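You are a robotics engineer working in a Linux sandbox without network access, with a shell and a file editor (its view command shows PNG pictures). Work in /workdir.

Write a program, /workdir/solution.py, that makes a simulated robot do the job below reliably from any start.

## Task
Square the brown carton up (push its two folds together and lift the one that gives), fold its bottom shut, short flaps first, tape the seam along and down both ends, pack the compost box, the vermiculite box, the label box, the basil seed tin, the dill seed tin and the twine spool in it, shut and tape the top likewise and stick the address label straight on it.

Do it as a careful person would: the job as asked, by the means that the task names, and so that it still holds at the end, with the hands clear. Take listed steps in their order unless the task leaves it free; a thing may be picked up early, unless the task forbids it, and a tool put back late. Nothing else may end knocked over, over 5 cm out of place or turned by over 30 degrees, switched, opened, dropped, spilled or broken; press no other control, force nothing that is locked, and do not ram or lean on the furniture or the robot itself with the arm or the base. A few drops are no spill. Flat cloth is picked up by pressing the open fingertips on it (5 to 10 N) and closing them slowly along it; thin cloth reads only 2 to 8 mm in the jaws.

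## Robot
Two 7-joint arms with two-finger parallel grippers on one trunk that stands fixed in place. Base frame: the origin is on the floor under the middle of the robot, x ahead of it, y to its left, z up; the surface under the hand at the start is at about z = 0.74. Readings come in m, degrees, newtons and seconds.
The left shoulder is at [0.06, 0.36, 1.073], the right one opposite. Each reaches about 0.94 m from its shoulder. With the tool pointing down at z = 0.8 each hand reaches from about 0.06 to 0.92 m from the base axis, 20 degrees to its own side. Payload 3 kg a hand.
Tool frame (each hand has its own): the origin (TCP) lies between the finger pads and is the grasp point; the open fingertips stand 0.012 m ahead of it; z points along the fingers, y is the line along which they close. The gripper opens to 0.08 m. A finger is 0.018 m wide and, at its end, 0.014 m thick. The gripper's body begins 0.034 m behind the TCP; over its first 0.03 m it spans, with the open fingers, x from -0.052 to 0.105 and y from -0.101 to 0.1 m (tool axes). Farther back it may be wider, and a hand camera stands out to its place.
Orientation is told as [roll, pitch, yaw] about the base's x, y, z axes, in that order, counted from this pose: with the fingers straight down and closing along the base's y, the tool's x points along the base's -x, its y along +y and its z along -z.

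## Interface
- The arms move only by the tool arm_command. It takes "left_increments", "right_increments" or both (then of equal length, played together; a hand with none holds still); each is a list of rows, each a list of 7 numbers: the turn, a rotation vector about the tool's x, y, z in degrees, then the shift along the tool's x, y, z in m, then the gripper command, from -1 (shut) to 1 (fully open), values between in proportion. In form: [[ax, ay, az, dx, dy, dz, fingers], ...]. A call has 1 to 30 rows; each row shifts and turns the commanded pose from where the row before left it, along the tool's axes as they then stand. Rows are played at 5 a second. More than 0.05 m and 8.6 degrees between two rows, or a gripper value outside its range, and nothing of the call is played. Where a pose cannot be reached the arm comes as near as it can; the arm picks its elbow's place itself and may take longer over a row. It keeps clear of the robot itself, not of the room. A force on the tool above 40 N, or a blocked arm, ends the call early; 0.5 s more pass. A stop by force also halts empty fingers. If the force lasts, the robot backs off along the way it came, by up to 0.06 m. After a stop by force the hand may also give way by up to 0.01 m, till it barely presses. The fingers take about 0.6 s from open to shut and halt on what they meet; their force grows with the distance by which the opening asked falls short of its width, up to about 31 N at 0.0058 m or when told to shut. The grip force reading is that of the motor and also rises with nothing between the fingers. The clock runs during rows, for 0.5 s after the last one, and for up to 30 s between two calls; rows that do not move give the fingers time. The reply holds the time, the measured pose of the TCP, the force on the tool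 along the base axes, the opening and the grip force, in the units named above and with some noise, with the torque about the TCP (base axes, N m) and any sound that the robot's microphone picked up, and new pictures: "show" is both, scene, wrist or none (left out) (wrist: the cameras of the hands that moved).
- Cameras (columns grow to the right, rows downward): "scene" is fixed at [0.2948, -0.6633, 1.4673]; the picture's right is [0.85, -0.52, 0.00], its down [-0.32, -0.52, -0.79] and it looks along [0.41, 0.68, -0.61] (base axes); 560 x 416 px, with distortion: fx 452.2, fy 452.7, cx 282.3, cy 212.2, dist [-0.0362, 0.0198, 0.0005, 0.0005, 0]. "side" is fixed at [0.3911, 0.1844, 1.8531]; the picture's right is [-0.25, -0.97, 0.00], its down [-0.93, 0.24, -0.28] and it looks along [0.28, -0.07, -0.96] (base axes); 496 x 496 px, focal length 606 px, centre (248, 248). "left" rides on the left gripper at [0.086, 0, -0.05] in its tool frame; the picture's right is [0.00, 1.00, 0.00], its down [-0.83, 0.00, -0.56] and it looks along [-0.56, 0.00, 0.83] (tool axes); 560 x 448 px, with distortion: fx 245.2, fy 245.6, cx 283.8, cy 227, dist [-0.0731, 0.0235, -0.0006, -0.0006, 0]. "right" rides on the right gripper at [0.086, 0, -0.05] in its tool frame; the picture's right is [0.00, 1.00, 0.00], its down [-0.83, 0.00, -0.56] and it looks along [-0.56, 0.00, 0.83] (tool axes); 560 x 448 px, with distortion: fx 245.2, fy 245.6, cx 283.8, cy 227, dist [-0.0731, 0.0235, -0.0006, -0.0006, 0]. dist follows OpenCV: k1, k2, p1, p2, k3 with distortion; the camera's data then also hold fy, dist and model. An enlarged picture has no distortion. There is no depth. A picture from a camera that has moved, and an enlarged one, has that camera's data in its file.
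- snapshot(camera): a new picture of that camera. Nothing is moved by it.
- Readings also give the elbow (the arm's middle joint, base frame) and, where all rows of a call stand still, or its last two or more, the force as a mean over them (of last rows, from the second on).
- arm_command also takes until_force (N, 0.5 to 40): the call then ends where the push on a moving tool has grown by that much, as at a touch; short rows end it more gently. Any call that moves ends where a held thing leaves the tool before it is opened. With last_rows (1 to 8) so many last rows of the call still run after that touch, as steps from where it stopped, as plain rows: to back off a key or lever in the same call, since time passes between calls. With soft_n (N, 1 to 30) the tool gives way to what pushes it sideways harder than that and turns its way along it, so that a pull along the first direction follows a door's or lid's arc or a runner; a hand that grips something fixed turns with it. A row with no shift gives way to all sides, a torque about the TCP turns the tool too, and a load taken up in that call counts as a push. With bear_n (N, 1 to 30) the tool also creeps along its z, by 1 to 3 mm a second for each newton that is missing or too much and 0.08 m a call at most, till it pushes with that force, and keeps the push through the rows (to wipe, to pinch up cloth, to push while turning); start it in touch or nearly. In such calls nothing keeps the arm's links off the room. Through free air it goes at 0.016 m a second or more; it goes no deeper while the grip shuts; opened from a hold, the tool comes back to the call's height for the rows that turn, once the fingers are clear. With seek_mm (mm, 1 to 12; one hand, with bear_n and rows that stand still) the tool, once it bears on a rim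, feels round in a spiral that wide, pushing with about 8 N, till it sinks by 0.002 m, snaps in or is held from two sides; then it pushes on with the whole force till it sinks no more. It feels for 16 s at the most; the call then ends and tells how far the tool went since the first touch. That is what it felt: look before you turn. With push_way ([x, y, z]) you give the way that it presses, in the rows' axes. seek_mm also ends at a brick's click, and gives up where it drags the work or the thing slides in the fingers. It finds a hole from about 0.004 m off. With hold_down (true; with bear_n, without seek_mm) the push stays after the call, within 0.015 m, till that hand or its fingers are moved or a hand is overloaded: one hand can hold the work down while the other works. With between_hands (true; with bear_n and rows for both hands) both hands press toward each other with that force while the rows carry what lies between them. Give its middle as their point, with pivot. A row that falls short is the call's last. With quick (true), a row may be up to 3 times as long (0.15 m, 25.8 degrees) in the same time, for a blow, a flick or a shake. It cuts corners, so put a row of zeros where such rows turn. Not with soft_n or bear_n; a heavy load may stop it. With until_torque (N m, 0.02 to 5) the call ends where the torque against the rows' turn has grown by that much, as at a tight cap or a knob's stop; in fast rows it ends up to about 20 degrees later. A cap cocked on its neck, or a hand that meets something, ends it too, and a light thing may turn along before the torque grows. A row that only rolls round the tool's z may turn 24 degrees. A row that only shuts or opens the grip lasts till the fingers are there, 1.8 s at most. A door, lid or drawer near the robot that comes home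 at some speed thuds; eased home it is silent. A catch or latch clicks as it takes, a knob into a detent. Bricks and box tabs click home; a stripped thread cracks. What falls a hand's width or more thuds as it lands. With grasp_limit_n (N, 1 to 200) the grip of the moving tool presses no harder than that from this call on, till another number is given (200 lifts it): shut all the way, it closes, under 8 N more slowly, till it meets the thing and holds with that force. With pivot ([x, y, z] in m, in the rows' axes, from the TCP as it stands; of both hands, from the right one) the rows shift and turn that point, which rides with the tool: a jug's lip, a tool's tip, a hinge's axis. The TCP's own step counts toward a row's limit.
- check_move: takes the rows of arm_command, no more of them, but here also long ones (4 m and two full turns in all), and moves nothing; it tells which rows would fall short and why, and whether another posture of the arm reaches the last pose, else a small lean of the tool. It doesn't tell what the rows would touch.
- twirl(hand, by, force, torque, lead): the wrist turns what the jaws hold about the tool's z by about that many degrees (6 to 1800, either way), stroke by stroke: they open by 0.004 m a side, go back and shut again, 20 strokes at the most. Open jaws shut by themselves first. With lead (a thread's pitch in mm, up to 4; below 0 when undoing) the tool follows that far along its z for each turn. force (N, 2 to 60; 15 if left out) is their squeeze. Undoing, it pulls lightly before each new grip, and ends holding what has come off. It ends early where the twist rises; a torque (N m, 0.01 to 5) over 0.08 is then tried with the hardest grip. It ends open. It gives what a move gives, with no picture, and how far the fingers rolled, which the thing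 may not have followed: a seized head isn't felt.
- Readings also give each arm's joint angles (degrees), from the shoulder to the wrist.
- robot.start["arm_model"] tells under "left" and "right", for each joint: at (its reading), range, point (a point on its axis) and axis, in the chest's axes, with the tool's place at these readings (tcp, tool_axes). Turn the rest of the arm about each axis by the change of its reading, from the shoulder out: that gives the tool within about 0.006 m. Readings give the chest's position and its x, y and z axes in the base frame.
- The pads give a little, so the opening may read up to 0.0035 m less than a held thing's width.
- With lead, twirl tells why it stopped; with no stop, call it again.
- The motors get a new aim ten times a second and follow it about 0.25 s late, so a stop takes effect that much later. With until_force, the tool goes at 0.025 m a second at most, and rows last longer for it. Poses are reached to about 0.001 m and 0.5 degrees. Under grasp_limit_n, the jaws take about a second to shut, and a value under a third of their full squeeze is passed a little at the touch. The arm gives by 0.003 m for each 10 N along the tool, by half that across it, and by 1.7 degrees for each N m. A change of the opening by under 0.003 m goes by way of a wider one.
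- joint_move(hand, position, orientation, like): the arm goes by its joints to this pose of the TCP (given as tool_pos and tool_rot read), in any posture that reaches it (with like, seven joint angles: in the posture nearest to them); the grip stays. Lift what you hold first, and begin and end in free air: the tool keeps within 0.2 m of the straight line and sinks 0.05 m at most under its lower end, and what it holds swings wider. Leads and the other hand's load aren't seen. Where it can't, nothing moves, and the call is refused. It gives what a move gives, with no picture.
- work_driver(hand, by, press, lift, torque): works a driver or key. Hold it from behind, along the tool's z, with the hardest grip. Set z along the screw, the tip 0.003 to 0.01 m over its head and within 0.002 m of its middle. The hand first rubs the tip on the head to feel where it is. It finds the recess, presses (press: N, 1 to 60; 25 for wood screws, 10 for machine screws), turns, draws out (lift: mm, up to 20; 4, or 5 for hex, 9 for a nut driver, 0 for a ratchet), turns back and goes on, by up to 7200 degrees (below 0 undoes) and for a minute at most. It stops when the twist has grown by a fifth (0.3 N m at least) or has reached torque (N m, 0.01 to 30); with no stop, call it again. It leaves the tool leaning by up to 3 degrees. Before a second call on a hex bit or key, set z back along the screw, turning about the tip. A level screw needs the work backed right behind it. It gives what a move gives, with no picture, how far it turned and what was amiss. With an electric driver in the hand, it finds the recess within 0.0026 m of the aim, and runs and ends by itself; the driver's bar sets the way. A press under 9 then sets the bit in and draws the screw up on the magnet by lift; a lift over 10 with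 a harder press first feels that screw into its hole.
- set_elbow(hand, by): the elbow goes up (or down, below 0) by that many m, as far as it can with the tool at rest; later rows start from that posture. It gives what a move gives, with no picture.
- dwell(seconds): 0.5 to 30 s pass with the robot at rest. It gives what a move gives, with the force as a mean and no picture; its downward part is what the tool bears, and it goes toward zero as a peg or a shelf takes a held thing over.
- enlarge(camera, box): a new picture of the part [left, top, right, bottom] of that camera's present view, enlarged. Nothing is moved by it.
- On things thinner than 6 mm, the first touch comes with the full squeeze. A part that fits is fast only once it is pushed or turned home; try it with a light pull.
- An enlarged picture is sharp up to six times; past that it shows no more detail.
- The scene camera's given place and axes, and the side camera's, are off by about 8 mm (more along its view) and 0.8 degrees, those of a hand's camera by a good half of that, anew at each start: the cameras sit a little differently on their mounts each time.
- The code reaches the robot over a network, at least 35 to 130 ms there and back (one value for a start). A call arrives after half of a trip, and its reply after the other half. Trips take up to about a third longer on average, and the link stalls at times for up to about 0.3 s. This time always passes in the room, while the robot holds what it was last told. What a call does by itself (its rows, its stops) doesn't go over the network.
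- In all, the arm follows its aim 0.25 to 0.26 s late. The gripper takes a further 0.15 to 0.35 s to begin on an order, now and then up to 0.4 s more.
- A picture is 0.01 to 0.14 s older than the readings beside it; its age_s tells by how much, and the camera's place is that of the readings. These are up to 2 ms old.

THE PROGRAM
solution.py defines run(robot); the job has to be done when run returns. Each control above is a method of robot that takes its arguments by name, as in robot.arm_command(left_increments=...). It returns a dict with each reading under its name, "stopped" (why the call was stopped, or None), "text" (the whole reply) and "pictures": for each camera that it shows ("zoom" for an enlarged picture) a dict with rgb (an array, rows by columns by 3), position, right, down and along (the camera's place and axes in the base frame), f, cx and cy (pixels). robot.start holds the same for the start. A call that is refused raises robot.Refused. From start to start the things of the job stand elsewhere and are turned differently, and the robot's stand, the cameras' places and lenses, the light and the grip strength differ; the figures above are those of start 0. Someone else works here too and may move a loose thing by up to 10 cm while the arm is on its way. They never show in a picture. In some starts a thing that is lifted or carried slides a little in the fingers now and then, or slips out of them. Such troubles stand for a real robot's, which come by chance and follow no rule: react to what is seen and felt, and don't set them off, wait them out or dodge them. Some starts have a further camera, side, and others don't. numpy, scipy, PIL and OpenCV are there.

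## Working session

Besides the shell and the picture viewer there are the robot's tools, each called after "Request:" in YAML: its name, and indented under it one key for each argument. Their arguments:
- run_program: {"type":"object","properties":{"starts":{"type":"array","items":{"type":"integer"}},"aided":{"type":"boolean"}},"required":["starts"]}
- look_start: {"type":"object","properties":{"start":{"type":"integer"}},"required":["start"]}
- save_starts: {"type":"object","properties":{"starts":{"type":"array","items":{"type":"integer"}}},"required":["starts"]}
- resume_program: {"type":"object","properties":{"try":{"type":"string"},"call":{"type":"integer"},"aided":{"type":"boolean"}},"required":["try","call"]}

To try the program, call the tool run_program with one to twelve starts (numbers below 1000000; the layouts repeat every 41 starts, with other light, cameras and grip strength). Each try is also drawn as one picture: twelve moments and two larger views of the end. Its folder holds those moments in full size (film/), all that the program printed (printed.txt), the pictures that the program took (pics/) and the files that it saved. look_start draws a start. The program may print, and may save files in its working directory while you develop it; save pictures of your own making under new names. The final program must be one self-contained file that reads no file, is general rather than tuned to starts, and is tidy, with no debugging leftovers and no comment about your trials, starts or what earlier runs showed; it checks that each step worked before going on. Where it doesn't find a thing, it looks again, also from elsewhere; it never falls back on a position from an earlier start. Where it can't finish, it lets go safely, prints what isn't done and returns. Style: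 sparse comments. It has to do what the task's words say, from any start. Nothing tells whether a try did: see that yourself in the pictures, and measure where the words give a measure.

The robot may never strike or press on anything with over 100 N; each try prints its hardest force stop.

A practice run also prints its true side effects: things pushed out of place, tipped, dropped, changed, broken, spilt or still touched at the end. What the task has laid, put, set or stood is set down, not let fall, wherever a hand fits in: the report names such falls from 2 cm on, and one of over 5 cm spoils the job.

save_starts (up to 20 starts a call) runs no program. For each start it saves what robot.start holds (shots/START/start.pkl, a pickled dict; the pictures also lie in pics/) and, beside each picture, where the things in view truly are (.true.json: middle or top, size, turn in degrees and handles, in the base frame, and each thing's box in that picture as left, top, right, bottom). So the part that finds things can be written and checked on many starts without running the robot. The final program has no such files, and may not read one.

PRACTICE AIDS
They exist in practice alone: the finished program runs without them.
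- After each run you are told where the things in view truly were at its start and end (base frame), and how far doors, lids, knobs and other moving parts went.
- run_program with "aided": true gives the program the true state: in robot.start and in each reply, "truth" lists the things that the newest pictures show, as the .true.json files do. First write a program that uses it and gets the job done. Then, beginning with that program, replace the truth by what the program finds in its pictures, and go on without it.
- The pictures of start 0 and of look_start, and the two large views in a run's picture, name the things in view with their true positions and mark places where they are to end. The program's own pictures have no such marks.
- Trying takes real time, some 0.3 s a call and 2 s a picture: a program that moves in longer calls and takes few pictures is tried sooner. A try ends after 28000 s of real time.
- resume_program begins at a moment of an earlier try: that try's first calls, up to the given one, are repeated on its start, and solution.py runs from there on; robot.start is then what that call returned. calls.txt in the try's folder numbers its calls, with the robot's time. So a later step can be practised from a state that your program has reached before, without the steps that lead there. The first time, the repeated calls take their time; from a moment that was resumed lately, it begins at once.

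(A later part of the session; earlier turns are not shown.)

```bash
cd /workdir && cat lib0.py
```

```text
import math
import numpy as np
import cv2
from scipy.spatial.transform import Rotation as Rot

R0 = np.diag([-1.0, 1.0, -1.0])
X,Y,Z=np.eye(3)
def V(*a): return np.array(a, float)
def unit(v):
    v=np.asarray(v,float); return v/np.linalg.norm(v)
def rpy(r,p,y): return Rot.from_euler('xyz',[r,p,y],degrees=True).as_matrix()@R0
def rot(axis,deg): return Rot.from_rotvec(unit(axis)*math.radians(deg)).as_matrix()
def frame(z,y):
    z=unit(z); y=np.asarray(y,float); y=unit(y-z*(y@z)); return np.column_stack([np.cross(y,z),y,z])
def framex(z,x):
    z=unit(z); x=np.asarray(x,float); x=unit(x-z*(x@z)); return np.column_stack([x,np.cross(z,x),z])
def cos(a): return math.cos(math.radians(a))
def sin(a): return math.sin(math.radians(a))
def gap(w): return float(np.clip(w/0.04-1,-1,1))
HANDS=('left','right')
class Bot:
    def __init__(s,robot):
        s.r=robot; s.last=robot.start
        s.grip={h:(gap(s.last[h+'_finger_gap']) if s.last[h+'_gripper_force']<3 else -1.0) for h in HANDS}
        s.cmd={}
        for h in HANDS: s.sync(h)
    def pos(s,h): return V(*s.last[h+'_tool_pos'])
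    def ori(s,h): return rpy(*s.last[h+'_tool_rot'])
    def force(s,h): return V(*s.last[h+'_contact_force'])
    def sync(s,h):
        R=s.ori(h); f=R.T@s.force(h)
        give=R@(f*V(0.00015,0.00015,0.0003)) if np.linalg.norm(f)>2.5 else 0
        s.cmd[h]=(s.pos(h)-give,R)
    def count(s,h,w,step,turn):
        p,R=s.cmd[h]
        q=p if w[0] is None else np.asarray(w[0],float); Q=R if w[1] is None else w[1]
        a=np.degrees(Rot.from_matrix(R.T@Q).magnitude())
        return max(1,math.ceil(max(np.linalg.norm(q-p)/step,a/turn)-1e-6))
    def rows(s,h,w,n):
        p,R=s.cmd[h]; out=[]
        if len(w)>2 and w[2] is not None: s.grip[h]=w[2]
        q=p if w[0] is None else np.asarray(w[0],float); Q=R if w[1] is None else w[1]
        rv=Rot.from_matrix(R.T@Q).as_rotvec(); d=(q-p)/n
        for i in range(n):
            out.append([float(x) for x in (*np.degrees(rv/n),*(R.T@d),s.grip[h])])
            R=R@Rot.from_rotvec(rv/n).as_matrix()
        s.cmd[h]=(q,R)
        return out
    def go(s,step=0.04,turn=8.0,left=None,right=None,hold=0,**kw):
        ways={h:w for h,w in (('left',left),('right',right)) if w}
        rr={h:[] for h in ways}
        for i in range(max(len(w) for w in ways.values())):
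            now={h:(w[i] if i<len(w) else (None,None)) for h,w in ways.items()}
            n=max(s.count(h,w,step,turn) for h,w in now.items())
            for h,w in now.items(): rr[h]+=s.rows(h,w,n)
        n=max(len(x) for x in rr.values())+hold
        for h in rr: rr[h]+=[[0,0,0,0,0,0,s.grip[h]]]*(n-len(rr[h]))
        odd=False
        for i in range(0,n,30):
            k=dict(kw)
            if i+30<n: k.pop('show',None)
            s.last=s.r.arm_command(**{h+'_increments':x[i:i+30] for h,x in rr.items()},**k)
            t=short(s)
            if t and not (kw.get('until_force') and 'as was asked' in t[0]): print('   !',t)
            if s.last['stopped']:
                odd=True
                if 'passed its limit' in s.last['text'] and not kw.get('until_force'): s.say('STOP'); raise RuntimeError('force stop')
                break
        for h in rr:
            err=np.linalg.norm(s.pos(h)-s.cmd[h][0])
            if odd or 'bear_n' in kw or 'soft_n' in kw: s.sync(h)
            elif err>0.004+0.0004*np.linalg.norm(s.force(h)):
                print('   ! off',h,round(err,4)); s.sync(h)
        return s.last
    def say(s,tag='',hs=HANDS):
        l=s.last
        print(tag,'t',l['t'],*[f"| {h[0]} {np.round(l[h+'_tool_pos'],3).tolist()} F{l[h+'_contact_force']} g{l[h+'_finger_gap']}" for h in hs])

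CAM=V(0.086,0,-0.05); CAX=np.array([[0,-0.827,-0.5623],[1,0,0],[0,-0.5623,0.827]])
def campose(eye,target,right):
    a=unit(np.asarray(target)-eye); r=np.asarray(right,float); r=unit(r-a*(r@a)); d=np.cross(a,r)
    R=np.column_stack([r,d,a])@CAX.T
    U,_,W=np.linalg.svd(R); R=U@W
    return eye-R@CAM,R
def project(pic,P):
    P=np.atleast_2d(P)-pic['position']
    x=P@pic['right']/(P@pic['along']); y=P@pic['down']/(P@pic['along'])
    if 'dist' in pic:
        k1,k2,p1,p2,k3=pic['dist']; r2=x*x+y*y; g=1+k1*r2+k2*r2*r2+k3*r2**3
        x,y=x*g+2*p1*x*y+p2*(r2+2*x*x),y*g+p1*(r2+2*y*y)+2*p2*x*y
    return np.stack([pic['cx']+pic['f']*x,pic['cy']+pic.get('fy',pic['f'])*y],-1)
def zoom(b,cam,P,half):
    pic=b.last['pictures'].get(cam) or b.r.start['pictures'].get(cam) or b.r.snapshot(camera=cam)['pictures'][cam]
    u,v=project(pic,P)[0]; H,W=pic['rgb'].shape[:2]
    u=min(max(u,half),W-half); v=min(max(v,half),H-half)
    return b.r.enlarge(camera=cam,box=[int(u-half),int(v-half),int(u+half),int(v+half)])
def tr(b,snap=None):
    t=b.last.get('truth') if snap is None else (b.r.snapshot(camera=snap)['truth'] if isinstance(snap,str) else snap['truth'])
    out=[]
    for x in t or []:
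        n=x['name']
        if n=='brown carton': out.append(f"C{x['centre']} yaw{x['yaw']} tilt{x['tilt']}")
        elif 'now' in x: out.append(''.join(w[0] for w in n.split()[2:])+f"={x['now']:.1f}")
    print('   truth',' '.join(sorted(out)))
    return {x['name']:x for x in t or []}
def short(b):
    l=b.last
    return [x for x in l['text'].split('\n') if not any(x.startswith(k) for k in('t:','left_','right_','stops so far','chest','right joints','left joints'))]
def flat_truth(T):
    c=T['brown carton']; u=V(cos(c['yaw']),sin(c['yaw']),0)
    return V(*c['centre'][:2],0.74)+0.075*u,u
import builtins
_log=open('log.txt','w')
def print(*a): builtins.print(*a,file=_log,flush=True)
def lean(out,a): return framex(-Z*cos(a)-out*sin(a),out)
def at(p,R): return p-R@V(-0.009,0,0.012),R
def gunpose(roller,s,beta,sign=-1,gam=0,grip=0.18):
    g1=cos(beta)*s+sin(beta)*Z; g2=-sin(beta)*s+cos(beta)*Z; n=np.cross(g1,g2)
    return roller+grip*g1+0.034*g2, framex(n*cos(gam)-g1*sin(gam),sign*g1)
def ft(b,h,tag=''):
    l=b.last; print(tag,'t',l['t'],np.round(b.pos(h),3).tolist(),'F',l[h+'_contact_force'],'T',l[h+'_ft_torque'],'gap',l[h+'_finger_gap'],l[h+'_gripper_force'],'q',np.round(l[h+'_joint angles']).astype(int).tolist())
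def watch(b,cam,P,half):
    b.last2=b.r.snapshot(camera=cam); pic=b.last2['pictures'][cam]
    u,v=project(pic,P)[0]; H,W=pic['rgb'].shape[:2]
    u=min(max(u,half),W-half); v=min(max(v,half),H-half)
    return b.r.enlarge(camera=cam,box=[int(u-half),int(v-half),int(u+half),int(v+half)])
T=0.0035
def square(b,c,u,top=133,ha='left',hb='right',dbg=False):
    v=np.cross(Z,u); g=0.04
    A=c-0.18*u; B=c+0.18*u
    def RB(al): return frame(-Z*cos(al)-u*sin(al),-u)
    def f1(p,al,e=0.0): R=RB(al); return p-R@V(0,-g/2,0.012-e),R,gap(g)
    RA=lean(-u,8)
    b.go(**{ha:[(*at(A-0.012*u+0.03*Z,RA),gap(.06))],hb:[f1(B+0.012*u+0.035*Z,20)]})
    b.go(**{ha:[at(A-0.012*u+0.0035*Z,RA)],hb:[f1(B+0.012*u+0.009*Z,20)]},step=0.01); b.say('down')
    b.go(**{ha:[at(A-0.002*u+0.0035*Z,RA)]})
    b.go(**{hb:[f1(B-0.012*u+0.009*Z,20)]},until_force=4); b.say('pushed')
    pa=b.pos(ha)+b.ori(ha)@V(-0.009,0,0.012); pb=b.pos(hb)+b.ori(hb)@V(0,-g/2,0.012)
    print('len',(pb-pa)@u,pa,pb)
    C=pa+0.2095*u; C[2]=0.7435
    def H(th): return C+0.1495*(cos(th)*u+sin(th)*Z)
    def pB(th):
        sq=np.interp(th,[2.3,3,5,10,20,40,75],[.004,.008,.011,.011,.008,.003,0])
        dz=np.interp(th,[0,70,85,100,120],[0,0,.003,.003,.0005])
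        al=np.interp(th,[10,55,68,95,110],[20,20,7,7,0])
        if th<=60:
            e=np.interp(th,[10,30],[0,0.003])
            return f1(H(th)+(T*sin(th)-sq)*u,al,e)
        R=RB(al)
        if th<68: return f1(H(th)+(T*sin(th)-sq)*u,al,0.003)
        return H(th)+(T-sq-g*cos(al))*u+(T-dz)*Z-R@V(0,g/2,0.012),R,gap(g)
    def pA(th):
        a=np.interp(th,[30,60],[8,28]); h=max(0.0035,0.018*sin(a)+0.0012)
        du=np.interp(th,[0,30,60,75],[0,-0.001,0,-0.0015])
        if th>70: du=min(du,((h+0.0644)*cos(th)-T)/sin(th)-0.0126)
        p=pa*V(1,1,0)+Z*(0.74+h)+u*du
        return at(p,lean(-u,a))
    def move(seq,both=True):
        w={hb:[pB(t) for t in seq]}
        if both: w[ha]=[pA(t) for t in seq]
        b.go(**w,step=0.05,turn=8.5,hold=2); b.say(f'th{seq[-1]}')
        if dbg: tr(b,'side')
    move([2.3,3,5,7,10]); move(range(13,41,3)); move(range(43,65,3)); move(range(66,93,2))
    b.go(**{ha:[(b.cmd[ha][0]-0.02*u+0.003*Z,None),(b.cmd[ha][0]-0.2*u+0.15*Z,None)]}); b.say('A away')
    move(range(94,125,3),False); move(list(range(127,top,3))+[top],False)
    for i in range(3):
        b.last=b.r.dwell(seconds=2); b.say('dwell')
    move(range(top-3,110,-3),False); move(range(108,88,-3),False)
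    b.go(**{hb:[(b.cmd[hb][0]+0.01*Z+0.003*u,None),(b.cmd[hb][0]+0.06*Z+0.04*u,None)]},step=0.005)

HL,HW,HH,FL=0.1085,0.0785,0.0505,0.075
def ends(u): return {'left':-u,'right':u} if u[1]<0 else {'left':u,'right':-u}
def carry(b,O,Rc,ang,O2,yaw=0,off=V(0,0,0),a=42,g=0.05,mid=0.5,sq=0.0035,floor=None):
    u=Rc[:,0]; e=Rc.T@rot(u,-ang*mid)@Z
    sg={h:np.sign(o@u) for h,o in ends(u).items()}
    def pose(h,O,Rc,d,up=0):
        out=sg[h]*X
        R=Rc@framex(-e*sin(a)-out*cos(a),out)
        return (*at(O+Rc@(off+out*(HL+d))+up*Z,R),gap(g))
    b.go(**{h:[pose(h,O,Rc,0.08,0.15),pose(h,O,Rc,0.06,0.02),pose(h,O,Rc,0.03)] for h in HANDS}); b.say('near')
    b.go(**{h:[pose(h,O,Rc,-sq)] for h in HANDS},step=0.006,hold=2); b.say('held')
    way={h:[] for h in HANDS}
    n=16
    for k in range(n+1):
        t=k/n; Rk=rot(Z,yaw*t)@rot(u,ang*t)@Rc
        low=abs(Rk[2,1])*(HH+FL if Rk[2,1]<0 or floor is None else floor)+abs(Rk[2,2])*HW
        Ok=O+(O2-O)*t; Ok[2]=0.74+low+0.015
        for h in HANDS: way[h].append(pose(h,Ok,Rk,-sq))
    b.go(**way,step=0.02); b.say('turned')
    b.go(**{h:[pose(h,O2,Rk,-sq)] for h in HANDS},step=0.005,hold=2); b.say('down')
    b.go(**{h:[pose(h,O2,Rk,0.01)] for h in HANDS},step=0.005)
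    b.go(**{h:[pose(h,O2,Rk,0.04),pose(h,O2,Rk,0.05,0.15)] for h in HANDS})
    return Rk
def front(T):
    c=T['brown carton']; return V(*c['centre']),V(cos(c['yaw']),sin(c['yaw']),0)

def sides(d): return {'left':d,'right':-d} if d[1]+0.3*d[0]>0 else {'left':-d,'right':d}
def onflap(hinge,out,ph,r,lam,side=1,g=0.0):
    R=lean(out,lam); d=cos(ph)*Z-sin(ph)*out; n=side*(sin(ph)*Z+cos(ph)*out)
    if side>0 and ph<-lam: return (*at(hinge+FL*d+T*n+(FL-r)*R[:,2],R),gap(g))
    if side<0 and ph>-lam: return hinge+FL*d+(FL-r)*R[:,2]-R@V(0.009,0,0.012),R,gap(g)
    c=min((R@V(x,0,0.012) for x in(-0.009,0.009)),key=lambda c:c@n)
    p=hinge+r*d+(T if side>0 else 0)*n
    return p-R@V(0,0,0.012)-n*((c-R@V(0,0,0.012))@n),R,gap(g)
def splay(b,top,w,to=-70,g=0.03):
    S=sides(w); P=lambda h,ph,r=0.055: onflap(top+0.075*S[h],S[h],ph,r,22,-1,g)
    b.go(**{h:[(P(h,10)[0]+0.07*Z+0.05*S[h],*P(h,10)[1:]),(P(h,10)[0]+0.04*Z,None),P(h,10)] for h in HANDS}); b.say('in')
    b.go(**{h:[P(h,ph) for ph in range(0,to-1,-5)] for h in HANDS},hold=5); b.say('splayed')
    b.go(**{h:[P(h,ph) for ph in range(to,-20,10)]+[(P(h,-25)[0]+0.05*Z,None)] for h in HANDS})
def fold(b,top,d,dist,a0,a1,lam,r1,wait=1,g=0.03,dbg=None):
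    S=sides(d); P=lambda h,ph: onflap(top+dist*S[h],S[h],ph,np.interp(ph,[-40,0,80],[0.056,0.052,r1]),np.interp(ph,[0,60],[0,lam]),1,g)
    b.go(**{h:[(P(h,a0)[0]*V(1,1,0)+(top[2]+0.13)*Z+0.01*S[h],*P(h,a0)[1:]),(P(h,a0)[0]+0.01*S[h],None)] for h in HANDS}); b.say('beside')
    seq=list(np.arange(a0,a1,6))+[a1]
    for k in range(0,len(seq),8):
        b.go(**{h:[P(h,ph) for ph in seq[k:k+8]] for h in HANDS},hold=2); b.say(f'ph{seq[k:k+8][-1]}')
        if dbg: tr(b,dbg)
    b.last=b.r.dwell(seconds=wait); b.say('waited')
    b.go(**{h:[P(h,ph) for ph in np.arange(a1,59,-8)]+[(P(h,60)[0]*V(1,1,0)+(top[2]+0.13)*Z+0.06*S[h],None)] for h in HANDS})
def standing(T):
    c=T['brown carton']; u=V(cos(c['yaw']),sin(c['yaw']),0); return V(*c['centre']),u

SHOULDER={'left':V(0.06,0.36,1.073),'right':V(0.06,-0.36,1.073)}
LO=V(-164,-99,-164,6,-164,-33,-209); HI=V(164,99,164,174,164,179,119)
def U(v): return v/np.linalg.norm(v,axis=-1,keepdims=True)
def sang(a,b,ax): return np.degrees(np.arctan2((np.cross(a,b)*ax).sum(-1),(a*b).sum(-1)))
def euler(R): return Rot.from_matrix(R@R0.T).as_euler('xyz',degrees=True).tolist()
def postures(h,p,R):
    m=1 if h=='right' else -1
    q7=np.arange(-205,118,3.0); c,s=np.cos(np.radians(m*q7))[:,None],np.sin(np.radians(m*q7))[:,None]
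    x,y,z=R.T; a6=s*x+c*y; x6=s*y-c*x
    r=p-0.207*z-0.088*x6-SHOULDER[h]; d=np.linalg.norm(r,axis=-1); e=r/d[:,None]
    La,Lb=math.hypot(.316,.0825),math.hypot(.384,.0825); out=[]
    with np.errstate(invalid='ignore'):
        al=np.arccos((Lb**2+d*d-La**2)/(2*Lb*d))+math.atan(.0825/.384)
        be=(np.arccos((La**2+d*d-Lb**2)/(2*La*d))+math.atan(.0825/.316))[:,None]
        ez,ex=e@z,(e*x6).sum(-1)
        for br in (1,-1):
            th=(np.arctan2(ex,ez)+br*np.arccos(np.cos(al)/np.hypot(ez,ex)))[:,None]
            z5=np.cos(th)*z+np.sin(th)*x6
            up=-U(z5-e*(z5*e).sum(-1,keepdims=True))
            z3=np.cos(be)*e+np.sin(be)*up; a4=np.cross(up,e)
            q2=np.degrees(np.arccos(z3[:,2])); q1=np.degrees(np.arctan2(z3[:,1],z3[:,0]))
            q3=sang(U(np.cross(Z,z3)),a4,z3); q6=sang(z5,z+0*z5,a6)
            rest=[sang(z3,z5,a4),m*sang(a4,a6,z5),np.where(q6<-90,q6+360,q6),q7]
            out+=[np.stack([m*q1,q2,m*q3,*rest],-1),np.stack([m*(q1%360-180),-q2,m*(q3%360-180),*rest],-1)]
    q=np.vstack(out); q=q[~np.isnan(q).any(1)]
    mg=np.minimum(q-LO,HI-q); mg[:,3]=np.minimum(mg[:,3]*1.5,q[:,3]-35); mg=mg.min(1)
    return q[mg>0],mg[mg>0]
def dense(P,step=0.03,turn=6):
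    out=[P[0][:2]]
    for (p,R,*_),(q,Q,*_) in zip(P,P[1:]):
        rv=Rot.from_matrix(Q@R.T).as_rotvec()
        n=max(1,math.ceil(max(np.linalg.norm(q-p)/step,np.degrees(np.linalg.norm(rv))/turn)))
        out+=[(p+(q-p)*s,Rot.from_rotvec(rv*s).as_matrix()@R) for s in np.linspace(0,1,n+1)[1:]]
    return out
def route(h,P,q0=None,w=None,wrist=None):
    hist=[]; prev=None if q0 is None else (np.array([q0],float),np.zeros(1))
    for k,(p,R) in enumerate(P):
        q,m=postures(h,p,R)
        if not len(q): return None,-1
        cost=(20/(m+2))**2*(1 if w is None else w[k]); back=None
        if wrist is not None and w[k]>1: cost=cost+((q[:,4]-wrist)/25)**2
        if prev is not None:
            d=np.abs(q[:,None]-prev[0][None]).max(-1)
            c=prev[1][None]+(d/15)**2+(d/25)**6; back=c.argmin(1); cost=cost+c.min(1)
        prev=(q,cost); hist.append((q,m,back))
    i=cost.argmin(); tr=[]; ms=[]
    for q,m,back in hist[::-1]:
        tr.append(q[i]); ms.append(m[i]); i=0 if back is None else back[i]
    return np.array(tr[::-1]),np.array(ms[::-1])
def steer(b,h,way,then=(),wrist=None):
    P=[b.cmd[h]]*5+dense([b.cmd[h]]+way); n=len(P)
    F=dense([way[-1]]+list(then)) if then else []
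    Q,m=route(h,P+F,b.last[h+'_joint angles'],[0.3]*n+[3]*len(F),wrist)
    at=V(*b.last[h+'_joint angles'])
    for k in range(n):
        if k==n-1 or np.abs(Q[k+1]-at).max()>40:
            b.last=b.r.joint_move(hand=h,position=P[k][0].tolist(),orientation=euler(P[k][1]),like=Q[k].tolist()); at=Q[k]
    b.cmd[h]=way[-1][:2]; print('   steer',h,np.round(b.last[h+'_joint angles']).astype(int).tolist(),'margin',round(m[:n].min()),round(m[n-1:].min()),b.last['t'])
def low(p,R): return p-R@V(0.009,0,0.012),R
def carry(b,O,Rc,ang,O2,yaw=0,off=V(0,0,0),tilt=None,g=0.02,sq=0.0035,floor=None):
    u=Rc[:,0]; E={h:Rc.T@rot(u,-ang*tilt[h][0])@Z for h in HANDS}
    sg={h:np.sign(o@u) for h,o in ends(u).items()}
    def pose(h,O,Rc,d,up=0):
        out=sg[h]*X; e=E[h]; a=tilt[h][1]
        R=Rc@framex(-e*sin(a)-out*cos(a),out)
        return (*at(O+Rc@(off+out*(HL+d))+up*Z,R),gap(g))
    way={h:[] for h in HANDS}
    n=16
    for k in range(n+1):
        t=k/n; Rk=rot(Z,yaw*t)@rot(u,ang*t)@Rc
        low=abs(Rk[2,1])*(HH+FL if Rk[2,1]<0 or floor is None else floor)+abs(Rk[2,2])*HW
        Ok=O+(O2-O)*t; Ok[2]=0.74+low+0.015
        for h in HANDS: way[h].append(pose(h,Ok,Rk,-sq))
    for h in HANDS: steer(b,h,[pose(h,O,Rc,0.04,0.1)],[pose(h,O,Rc,0.03)]+way[h])
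    b.go(**{h:[pose(h,O,Rc,0.03,0.02),pose(h,O,Rc,0.02)] for h in HANDS}); b.say('near')
    b.go(**{h:[pose(h,O,Rc,-sq)] for h in HANDS},step=0.006,hold=2); b.say('held')
    for k in (0,6,12):
        b.go(**{h:way[h][k:k+6] for h in HANDS},step=0.02)
        for h in HANDS: ft(b,h,'turn')
    b.go(**{h:[pose(h,O2,Rk,-sq)] for h in HANDS},step=0.005,hold=2); b.say('down')
    b.go(**{h:[pose(h,O2,Rk,0.01)] for h in HANDS},step=0.005)
    b.go(**{h:[pose(h,O2,Rk,0.03),pose(h,O2,Rk,0.03,0.12)] for h in HANDS})
    return Rk
def natural(h,p,R):
    q,m=postures(h,p,R)
    if not len(q): return None,-1
    i=np.argmin((20/(m+2))**2+(q[:,2]/60)**2+(q[:,4]/60)**2); return q[i],m[i]
def sweep(h,a,q0,p,R,q1=None):
    if q1 is None: q1=natural(h,p,R)[0]
    p0,Ra=a; ax=np.cross(Ra[:,2],R[:,2]); sw=math.atan2(np.linalg.norm(ax),Ra[:,2]@R[:,2]); ax=ax/(np.linalg.norm(ax)+1e-12)
    Rs=Rot.from_rotvec(ax*sw).as_matrix()@Ra; tw=sang(Rs[:,0],R[:,0],R[:,2])
    want=(q1[6]-q0[6])*(1 if h=='right' else -1); tw+=360*round((want-tw)/360)
    n=max(1,math.ceil(max(np.linalg.norm(p-p0)/0.045,math.hypot(tw,math.degrees(sw))/7.9)))
    return [(p0+(p-p0)*t,Rot.from_rotvec(ax*sw*t).as_matrix()@Ra@rot(Z,tw*t)) for t in np.linspace(0,1,n+1)[1:]]
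def fly(b,h,p,R,g=None,**kw):
    w=sweep(h,b.cmd[h],b.last[h+'_joint angles'],p,R); w[0]=(*w[0],g)
    b.go(**{h:w},step=0.046,turn=8.1,**kw)
```

```bash
cd /workdir && for f in tmp/exp_pack.py tmp/exp_top.py tmp/exp_label.py; do echo "#### $f"; cat $f; done; for r in 040_start0 035_start0 008_start0 018_start0 021_start0 022_start0 042_start1; do echo "#### $r"; awk '/^def run\(/{f=1} f' runs/$r/solution.py; done
```

```text
#### tmp/exp_pack.py
def run(robot):
    b=Bot(robot); h='left'
    O=V(0.46,-0.039,0.7945); u=V(cos(-55),sin(-55),0); w=np.cross(Z,u)
    b.go(right=[(b.cmd['right'][0]+0.1*Z,None),(V(.6,-.62,1.0),rpy(0,0,0))],left=[(b.cmd['left'][0]+0.1*Z,None),(V(.55,.2,1.05),rpy(0,0,0))])
    goods=[('compost',.632,.201,101,.052,.04,-.051,-.018,.022,25,.8),('verm',.852,.389,-154,.045,.036,.051,-.023,.02,32,.8),('label',.634,.453,-50,.028,.02,-.051,.031,.038,31,.8),
           ('basil',.6,.285,None,.045,.025,-.035,-.018,0,0,.8),('dill',.766,.424,None,.045,.025,.035,-.022,0,0,.8),('spool',.725,.318,None,.042,.04,.05,.025,0,0,.8)]
    for name,x,y,yaw,wd,ht,du,dw,a,lam,zz in goods:
        d=V(cos(yaw),sin(yaw),0) if yaw is not None else X
        def pose(d):
            R=framex(-Z*cos(lam)+d*sin(lam),d); return V(x,y,.74+ht-(.009 if lam else .0065))-a*d-.012*R[:,2],R
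        P,R=max((pose(k*d) for k in (1,-1)),key=lambda c:natural(h,c[0]+.06*Z,c[1])[1])
        r=P-SHOULDER[h]; r[2]=0; via=SHOULDER[h]+unit(r)*min(.62,np.linalg.norm(r)); via[2]=1.0
        fly(b,h,via,R,gap(wd+.02)); b.go(left=[(P+.06*Z,R),(P+.03*Z,R)])
        b.go(left=[(P,R)],step=.015)
        b.go(left=[(P,R,-1)],hold=4); ft(b,h,name+' grip')
        b.go(left=[(P+.06*Z,R),(via,R)],hold=5); ft(b,h,'up')
        Q=O+du*u+dw*w; R=framex(-Z,-np.sign(du)*u)
        Q[2]=1.02
        fly(b,h,Q,R)
        b.go(left=[(Q*V(1,1,0)+.835*Z,R)],step=.03,hold=3); ft(b,h,'over')
        b.go(left=[(Q*V(1,1,0)+.8*Z,R)],step=.004,until_force=4); ft(b,h,'touch')
        b.go(left=[(None,None,gap(wd+.006))],hold=4); ft(b,h,'open'); print(short(b))
        b.go(left=[(Q,R)],show='wrist')
        print([(t['name'],np.round([(V(*t['centre'])-O)@u,(V(*t['centre'])-O)@w,t['centre'][2]],3).tolist(),t['tilt']) for t in b.last['truth'] if 'centre' in t and 'moves' not in t and np.linalg.norm(V(*t['centre'])-O)<.12])
    b.go(left=[(V(.4,.35,1.05),None)]); watch(b,'side',O,100)
    for k,o in ends(u).items(): fly(b,k,O+.2*o+.22*Z,lean(o,0))
    fold(b,O+.047*Z,u,.105,-8,106,18,.045); tr(b,'side')
    S=sides(w); top=O+.051*Z
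    A,B='left','right'
    RA=lean(S[A],25); HA=top+.045*S[A]
    b.go(right=[(b.cmd[B][0]+.05*Z+.05*u,None)])
    fly(b,A,at(HA+.12*Z,RA)[0],RA,1.0)
    b.go(left=[at(HA+.06*Z,RA)]); b.go(left=[at(HA+.006*Z,RA)],step=.01,hold=2); b.say('hold'); tr(b,'side')
    P=lambda h,ph: onflap(top+.075*S[h],S[h],ph,np.interp(ph,[-40,0,80],[0.056,0.052,.04]),np.interp(ph,[0,60],[0,35]),1,.03)
    def one(h,to):
        p,R,g=P(h,-82)
        fly(b,h,p*V(1,1,0)+(top[2]+.13)*Z+.02*S[h],R,g); b.go(**{h:[(p+.015*S[h],R)]}); b.say('beside')
        seq=list(range(-82,to,6))+[to]
        for k in range(0,len(seq),8):
            b.go(**{h:[P(h,ph) for ph in seq[k:k+8]]},hold=2); b.say(f'ph{seq[k:k+8][-1]}')
        tr(b,'side')
    one(B,92); watch(b,'scene',top,100)
    b.go(left=[at(HA+.06*Z+.02*S[A],RA),at(HA+.1*Z+.08*S[A],RA)]); b.say('A off')
    one(A,92); watch(b,'scene',top,100)
    b.go(**{h:[P(h,ph) for ph in range(90,40,-8)]+[(P(h,42)[0]+.08*Z+.06*S[h],None)] for h in HANDS}); tr(b,'side'); watch(b,'scene',top,100)
#### tmp/exp_top.py
def run(robot):
    b=Bot(robot); gam=25
    O=V(0.46,-0.036,0.7945); u=V(cos(-55),sin(-55),0); s=-u; n=np.cross(s,Z)
    S={'left':n,'right':-n}; hinge=O+.051*Z; top=O+.0545*Z
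    RA=lean(n,25); HA=hinge+.045*n
    P=lambda h,ph: onflap(hinge+.075*S[h]+(.06*u if h=='right' else -.02*u),S[h],ph,np.interp(ph,[-40,0,80],[0.056,0.052,.04]),np.interp(ph,[0,60],[0,35]),1,.03)
    def one(h,to):
        p,R,g=P(h,-82)
        fly(b,h,p*V(1,1,0)+(top[2]+.13)*Z+.02*S[h],R,g); b.go(**{h:[(p+.015*S[h],R)]}); b.say('beside')
        b.go(**{h:[P(h,ph) for ph in list(range(-82,to,6))+[to]]},hold=2); b.say('folded'); tr(b,'side')
    one('right',97)
    b.go(left=[at(HA+.06*Z+.02*n,RA),at(HA+.1*Z+.08*n,RA)]); b.say('A off')
    one('left',97)
    b.go(left=[P('left',ph) for ph in range(90,10,-8)]+[(P('left',18)[0]+.06*Z+.03*n,None)]); tr(b,'side')
    R=lean(s,30); H=top+.075*s
    fly(b,'left',*low(H+.045*n+.11*Z,R),1.0); ft(b,'left','catch')
    b.go(left=[low(H+.045*n+.048*Z,R),low(H-.005*n+.048*Z,R),low(H-.005*n+.02*Z,R),low(H+.002*Z,R)],step=.01); b.say('caught')
    b.go(left=[low(H-.003*Z,R)],hold=8,bear_n=14,push_way=(R.T@-Z).tolist()); b.say('held'); tr(b,'side')
    p=b.cmd['right'][0]; b.go(right=[(p+.03*Z,None),(p+.15*Z+.1*u,None)]); T=tr(b,'side'); print(T['brown carton inside'] if 'brown carton inside' in T else '')
    c,u2=standing(T); O=c-.07675*n; O[2]=.7945; top=O+.0545*Z; print(O)
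    h='right'; g1=V(0.087,0.996,0); Pg=V(0.576,-0.332,0.772)-0.053*g1
    Rg=framex(-Z*cos(gam)-g1*sin(gam),-g1)
    fly(b,h,Pg+.2*Z,Rg,gap(.06)); b.go(right=[(Pg+.05*Z,Rg)]); b.go(right=[(Pg,Rg)],step=0.02)
    b.go(right=[(Pg,Rg,-1)],hold=4); ft(b,h,'grip')
    b.go(right=[(Pg+0.1*Z,Rg)],step=0.02); b.go(right=[(Pg+0.25*Z,Rg)])
    G=lambda p,t: gunpose(p,s,90-t,-1,gam)
    E1=top-0.1085*s; E2=top+0.1085*s
    def roller():
        R=b.ori(h); g1=-(R[:,0]*cos(gam)+R[:,2]*sin(gam)); nn=R[:,2]*cos(gam)-R[:,0]*sin(gam); g2=np.cross(nn,g1)
        r=b.pos(h)-0.18*g1-0.034*g2
        return np.round([(r-E2)@s,(r-E2)@n,(r-E2)[2],math.degrees(math.atan2(g1@s,g1[2]))],4).tolist()
    def rep(tag): print(tag,b.last['t'],'roller',roller(),'Fs,n,z',np.round([b.force(h)@s,b.force(h)@n,b.force(h)[2]+3.9],1),'Tn',round(V(*b.last[h+'_ft_torque'])@n,2),np.round(b.last[h+'_joint angles']).astype(int).tolist(),b.force('left'))
    then=[G(E1-.03*s-.05*Z,-15),G(E1-.012*s+.012*Z,-15),G(E1+.07*s+.012*Z,-10),G(E1+.14*s+.012*Z,15),G(E2+.012*Z,40),G(E2+.012*s,60),G(E2+.012*s-.05*Z,60),G(E2+.012*s-.06*Z,40)]
    steer(b,h,[G(E1-0.08*s+0.06*Z,-15)],then,-85)
    b.go(right=[G(E1-0.025*s-0.05*Z,-15)],step=0.02,hold=2); rep('near')
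    b.go(right=[G(E1+0.01*s-0.05*Z,-15)],until_force=1.5,step=0.002); rep('touch')
    d=(b.cmd[h][0]-G(E1-0.012*s-0.05*Z,-15)[0])@s; print('d',d)
    b.go(right=[G(E1+(d-0.006)*s-0.05*Z,-15)],step=0.003,hold=3); rep('press')
    b.go(right=[G(E1+(d-0.006)*s-0.006*Z,-15)],step=0.005,hold=2); rep('wall')
    b.go(right=[G(E1+(ds+d)*s+dz*Z,-15) for ds,dz in ((-0.009,0.002),(-0.009,0.009),(-0.005,0.015),(0.002,0.015),(0.005,0.0105))],step=0.004); rep('edge')
    w=lambda: (b.cmd[h][1].T@-Z).tolist()
    b.go(right=[(None,None)],hold=3,bear_n=6,push_way=w()); rep('bear')
    b.go(right=[(b.cmd[h][0]+.06*s,None)],step=0.004,hold=2,bear_n=6,push_way=w()); rep('65')
    b.go(left=[(b.cmd['left'][0]+0.02*Z,None)],step=0.005); tr(b,'side')
    R=lean(n,35); H=top+0.066*n
    b.go(left=[(b.cmd['left'][0]+0.06*Z+0.05*s,None),(low(H+0.06*Z+0.08*n+0.15*s,R)[0],lean(unit(n+s),35)),low(H+0.05*Z+0.04*n,R),low(H+0.006*Z,R)])
    b.go(left=[low(H-0.002*Z,R)],hold=10,bear_n=16,push_way=(R.T@-Z).tolist()); ft(b,'left','press')
    for dd,t in ((0.09,-8),(0.12,2),(0.15,14),(0.18,26),(0.21,38)):
        b.go(right=[G(E1+(dd+d)*s+roller()[2]*Z,t)],step=0.006,turn=2,hold=3,bear_n=6,push_way=w()); rep(f'top{dd}')
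    for ds,dz,t in ((0.002,0.011,45),(0.008,0.008,52),(0.0115,0.001,60),(0.0105,-0.008,65),(0.008,-0.012,65),(0.007,-0.03,65),(0.007,-0.058,65),(.0125,-.058,55),(.013,-.058,45),(.0125,-.058,41),(.014,-.058,37)):
        b.go(right=[G(E2+(ds+d)*s+dz*Z,t)],step=0.006,turn=2,hold=2); rep(f'E2 {ds} {dz}')
        if 'snap' in b.last['text']: break
    b.go(right=[G(E2+0.035*s-0.055*Z,41)],step=.01)
    b.go(left=[(b.cmd['left'][0]+0.03*Z,None)],step=0.01)
    b.go(left=[(b.cmd['left'][0]+0.12*Z+0.06*n,None),(V(.55,.4,1.1),rpy(0,0,-90))])
    b.go(right=[G(E2+0.035*s+0.03*Z,41),G(top+0.07*Z-0.03*n,10)],step=0.03)
    steer(b,h,[G(E1-0.1*s+0.1*Z,-10),(Pg+0.3*Z,Rg)],[(Pg,Rg)])
    b.go(right=[(Pg+0.01*Z,Rg)]); b.go(right=[(Pg-0.004*Z,Rg)],until_force=3,step=0.003)
    b.go(right=[(None,None,gap(.06))],hold=3); b.go(right=[(Pg+0.25*Z,None)]); tr(b,'side')
    watch(b,'side',top,90); watch(b,'side',V(.85,0,.82),110)
    L=V(.89,-.315,.815); a=V(cos(-108+90),sin(-108+90),0)
    p,R=campose(L-.18*a+.07*Z,L-.03*a,-np.cross(a,Z)); fly(b,h,p,R,1.0,show='wrist'); watch(b,'right',L-.02*a,110); watch(b,'scene',L,60)
#### tmp/exp_label.py
def run(robot):
    b=Bot(robot); h='right'
    O=V(0.461,-0.035,0.7935); u=V(cos(-53),sin(-53),0); s=-u; n=np.cross(s,Z); top=O+.054*Z
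    def pinch(T,a,al,side=-1):
        R=framex(a*cos(al)-Z*sin(al),side*np.cross(Z,a)); return T-.012*R[:,2],R
    def lab(cam,P,half):
        t=watch(b,cam,P,half)['truth']; print([(np.round([(V(*x['centre'])-top)@k for k in(u,n,Z)],3).tolist(),x['yaw'],x['tilt'],x['foot_top_z']) for x in t if 'address' in x['name']])
    F=top+.036*n+.057*s; Ln=.105
    def arc(th):
        al=max(th,45); r=Ln*(1-math.radians(al-th)**2/10); return pinch(F+r*(cos(th)*u+sin(th)*Z),s,al)
    b.go(right=[(arc(75)[0]+.02*Z,arc(75)[1])]); b.go(right=[arc(75)],step=.004,hold=2); ft(b,h,'touch'); lab(h,F+.05*Z,150)
    b.go(right=[arc(t) for t in range(70,29,-5)],hold=2); ft(b,h,'30'); lab(h,F+.05*u,150)
    b.go(right=[arc(t) for t in (25,20,15,10,7.5)],hold=2); ft(b,h,'7'); lab(h,F+.05*u,150)
    R=lean(s,25); H=top+.036*n
    b.go(left=[(*low(H+.04*s+.05*Z,R),gap(.03)),low(H+.04*s+.008*Z,R)]); b.go(left=[low(H+.04*s-.003*Z,R)],step=.004,hold=3); ft(b,'left','press'); lab(h,F+.05*u,150)
    p,Q=b.cmd[h]
    b.go(right=[(p+.004*Z,Q,gap(.012))],hold=5); ft(b,h,'open'); lab(h,F+.09*u,110)
    for d in (.01,.02,.04):
        b.go(right=[(p+.004*Z+d*u,Q)],step=.004,hold=2); ft(b,h,'back'); print(short(b)); lab(h,F+.09*u,110)
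    b.go(right=[(p+.1*Z+.12*u,Q)])
    for d in (.047,.025,.005,-.015,-.035,-.05):
        b.go(left=[(b.cmd['left'][0]+.015*Z,None),low(H+d*s+.01*Z,R)]); b.go(left=[low(H+d*s-.003*Z,R)],step=.005,hold=2); ft(b,'left','dab')
    b.go(left=[(b.cmd['left'][0]+.03*Z,None),(V(.4,.35,1.05),None)]); lab('side',top,90)
    fly(b,h,*campose(H+.15*u+.1*Z,H,np.cross(u,Z))); lab(h,H,110)
#### 040_start0
def run(robot):
    b=Bot(robot); h='right'
    O=V(0.461,-0.035,0.7935); u=V(cos(-53),sin(-53),0); s=-u; n=np.cross(s,Z); top=O+.0545*Z
    b.go(right=[(b.cmd[h][0]+V(-.1,0,.12),None)])
    for k,o in ends(u).items():
        E=O+.1085*o; fly(b,k,*campose(E+.17*o+.16*Z,E,np.cross(o,Z))); watch(b,k,E,90)
    fly(b,'left',O+.2*s+.25*Z,lean(s,20))
    L=V(.89,-.315,.815); a=V(cos(-18),sin(-18),0); lat=np.cross(Z,a)
    def pinch(T,a,al,side=-1):
        R=framex(a*cos(al)-Z*sin(al),side*np.cross(Z,a)); return T-.012*R[:,2],R
    T=L-.043*a
    fly(b,h,*pinch(T-.05*a+.12*Z,a,45),gap(.03)); b.go(right=[pinch(T-.04*a,a,45)]); b.go(right=[pinch(T,a,45)],step=.01,hold=2); ft(b,h,'at'); watch(b,h,T,90)
    b.go(right=[(None,None,-1)],hold=5); ft(b,h,'pinched'); watch(b,h,T+.02*a,110)
    for dx,dz in ((.0,.015),(.005,.04),(.01,.07),(.0,.11),(-.04,.15)):
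        b.go(right=[pinch(T+dx*a+dz*Z,a,45)],step=.01,hold=2); ft(b,h,'peel')
        if dz in(.04,.15): t=watch(b,'side',T+.04*a+dz*.5*Z,60)['truth']; print([x for x in t if 'label' in x['name'] and 'box' not in x['name']])
    watch(b,h,T-.02*a+.12*Z,150)
    F=top+.036*n+.057*s
    fly(b,h,*pinch(F+.14*Z+.0*u,s,90)); ft(b,h,'hang'); t=watch(b,h,F+.08*Z,150)['truth']; print([x for x in t if 'address' in x['name']])
    watch(b,'left',F+.08*Z,120)
#### 035_start0
def run(robot):
    b=Bot(robot)
    O=V(0.462,-0.002,0.866); u=V(cos(-55),sin(-55),0)
    Rc=np.column_stack([u,-Z,np.cross(u,-Z)])
    O2=V(.46,-.04,.74+HW); tilt={'left':(.5,70),'right':(.6,45)}
    Rc=carry(b,O,Rc,90,O2,off=V(0,-.025,.053),tilt=tilt); tr(b,'side')
    O3=V(.46,-.04,.74+.0545)
    Rc=carry(b,O2,Rc,90,O3,off=V(0,.015,.053),tilt=tilt,floor=.0545); T=tr(b,'side')
    print(T['brown carton inside'])
    u,v,w=Rc.T
    splay(b,O3+0.051*Z,w,to=-135,g=0.03); tr(b,'side'); watch(b,'scene',O3,90)
#### 008_start0
def run(robot):
    b=Bot(robot)
    c,u=flat_truth(tr(b))
    S=V(0.42,0,0.74)
    g=gap(0.06)
    def ends(c,u,z): return dict(left=[(c-0.12*u+Z*z,framex(-Z,-u),g)],right=[(c+0.12*u+Z*z,framex(-Z,u),g)])
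    b.go(**ends(c,u,0.15)); b.go(**ends(c,u,0.035))
    for h in HANDS:
        b.go(**{h:[(b.cmd[h][0]-0.02*Z,None)]},until_force=4); b.say('touch')
    z={h:b.pos(h)[2]-0.74-0.003 for h in HANDS}
    b.go(left=ends(c,u,z['left'])['left'],right=ends(c,u,z['right'])['right'],hold=2); b.say('press')
    b.go(left=ends(S,-Y,z['left'])['left'],right=ends(S,-Y,z['right'])['right'],step=0.02); b.say('drag')
    b.go(**ends(S,-Y,0.06))
    c,u=flat_truth(tr(b,'side')); print(c,u)
    v=np.cross(Z,u); A=c-0.18*u; B=c+0.18*u
    def lean(out,a): return framex(-Z*cos(a)-out*sin(a),out)
    def at(p,R): return p-R@V(-0.009,0,0.012),R
    RA=lean(-u,15); RB=lean(u,10)
    b.go(left=[at(A-0.012*u+0.04*Z,RA),at(A-0.012*u+0.004*Z,RA)],right=[at(B+0.012*u+0.04*Z,RB),at(B+0.012*u+0.004*Z,RB)],step=0.02); b.say('down')
    b.go(left=[at(A-0.001*u+0.004*Z,RA)])
    b.go(right=[at(B-0.012*u+0.004*Z,RB)],until_force=6); b.say('pushed')
    zoom(b,'side',B,60)
#### 018_start0
def run(robot):
    b=Bot(robot)
    b.go(left=[(b.pos('left')+0.01*Y+0.02*Z,None)],right=[(b.pos('right')-0.02*Y+0.04*Z,None)])
    square(b,V(0.426,0.003,0.74),-Y)
    robot.dwell(seconds=2); T=tr(b,'side')
    f,u=front(T); O=f*V(1,1,0)+Z*(0.74+HW); Rc=np.column_stack([u,np.cross(Z,u),Z])
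    b.go(right=[(b.pos('right')-0.12*Y+0.03*Z,None)])
    O=V(0.46,0.0,0.74+HH+FL)
    Rc=carry(b,f*V(1,1,0)+Z*(0.74+HW),Rc,-90,O,yaw=35,mid=0.15)
    robot.dwell(seconds=2); T=tr(b,'side')
    for k,x in T.items():
        if 'carton' in k: print(k,x.get('centre'),x.get('pivot'),x.get('now'))
    u,v,w=Rc.T
    splay(b,O+0.051*Z,w); tr(b,'side')
    fold(b,O+0.047*Z,u,0.105,-10,126,20,0.04,wait=6,dbg='side'); robot.dwell(seconds=2); tr(b,'side')
#### 021_start0
def run(robot):
    b=Bot(robot)
    O=V(0.459,0.0,0.866); u=V(cos(-55),sin(-55),0); w=np.cross(Z,u)
    top=O+0.047*Z; S=sides(u)
    P=lambda h,ph,r=0.034: onflap(top+0.105*S[h],S[h],ph,r,18,1,0.03)
    b.go(**{h:[(P(h,60)[0]+0.04*Z,P(h,60)[1]),P(h,60)] for h in HANDS})
    b.go(**{h:[P(h,ph) for ph in range(66,127,6)] for h in HANDS},hold=2); b.say('126'); tr(b,'side')
    for ph in (134,142,148,154):
        b.go(**{h:[P(h,ph)] for h in HANDS},hold=3); b.say(str(ph)); tr(b,'side')
        if max(b.force(h)[2] for h in HANDS)>16: break
    for wait in (3,10,25):
        b.last=robot.dwell(seconds=wait); b.say('waited')
        b.go(**{h:[P(h,p) for p in range(ph,69,-8)]+[(P(h,70)[0]+0.02*Z,None)] for h in HANDS}); tr(b,'side')
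        if wait<25: b.go(**{h:[P(h,p) for p in range(70,ph,8)]+[P(h,ph)] for h in HANDS})
    robot.dwell(seconds=25); tr(b,'side')
#### 022_start0
def run(robot):
    b=Bot(robot)
    O=V(0.46,0.0,0.866); u=V(cos(-55),sin(-55),0); w=np.cross(Z,u)
    b.go(left=[(b.pos('left')+0.1*Z-0.03*u,None),(b.pos('left')+0.13*Z+0.05*w-0.03*u,None)],right=[(b.pos('right')+0.1*Z+0.03*u,None),(b.pos('right')+0.13*Z-0.05*w+0.03*u,None)])
    fold(b,O+0.051*Z,w,0.075,-60,98,35,0.04,wait=1,dbg='side'); robot.dwell(seconds=2); tr(b,'side')
    b.go(right=[(b.pos('right')+0.05*Z-0.15*Y,None)])
    R=lean(-u,30); P=O-0.075*u+0.055*Z
    b.go(left=[(*at(P+0.1*Z,R),1)])
    for z in (0.05,0.03,0.02,0.012,0.008,0.005,0.003):
        b.go(left=[at(P+z*Z,R)],step=0.006,hold=2); b.say(f'z{z}',['left']); tr(b,'side')
    watch(b,'scene',O+0.05*Z,70)
#### 042_start1
def run(robot):
    b=Bot(robot); out=[robot.start]
    b.go(**{h:[(V(*b.pos(h)[:2],max(1.12,b.pos(h)[2])),None,1.0)] for h in HANDS})
    for eye,tg,rt in (((.36,.25,1.17),(.62,.25),(0,1)),((.50,.40,1.17),(.68,.22),(1,1)),((.66,.46,1.17),(.62,.16),(1,0)),((.72,.24,1.17),(.50,.20),(0,-1)),((.50,.24,1.15),(.46,.20),(.7,-.7))):
        W={}
        for h,m in zip(HANDS,(1,-1)):
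            p,R=campose(V(eye[0],m*eye[1],eye[2]),V(tg[0],m*tg[1],.74),V(m*rt[0],rt[1],0))
            W[h]=sweep(h,b.cmd[h],b.last[h+'_joint angles'],p,R)
        b.go(**W,step=.046,turn=8.1,hold=1,show='wrist'); out.append(b.last); b.say()
    pickle.dump([{k:v for k,v in o.items() if k!='arm_model'} for o in out],open('survey.pkl','wb'))
```

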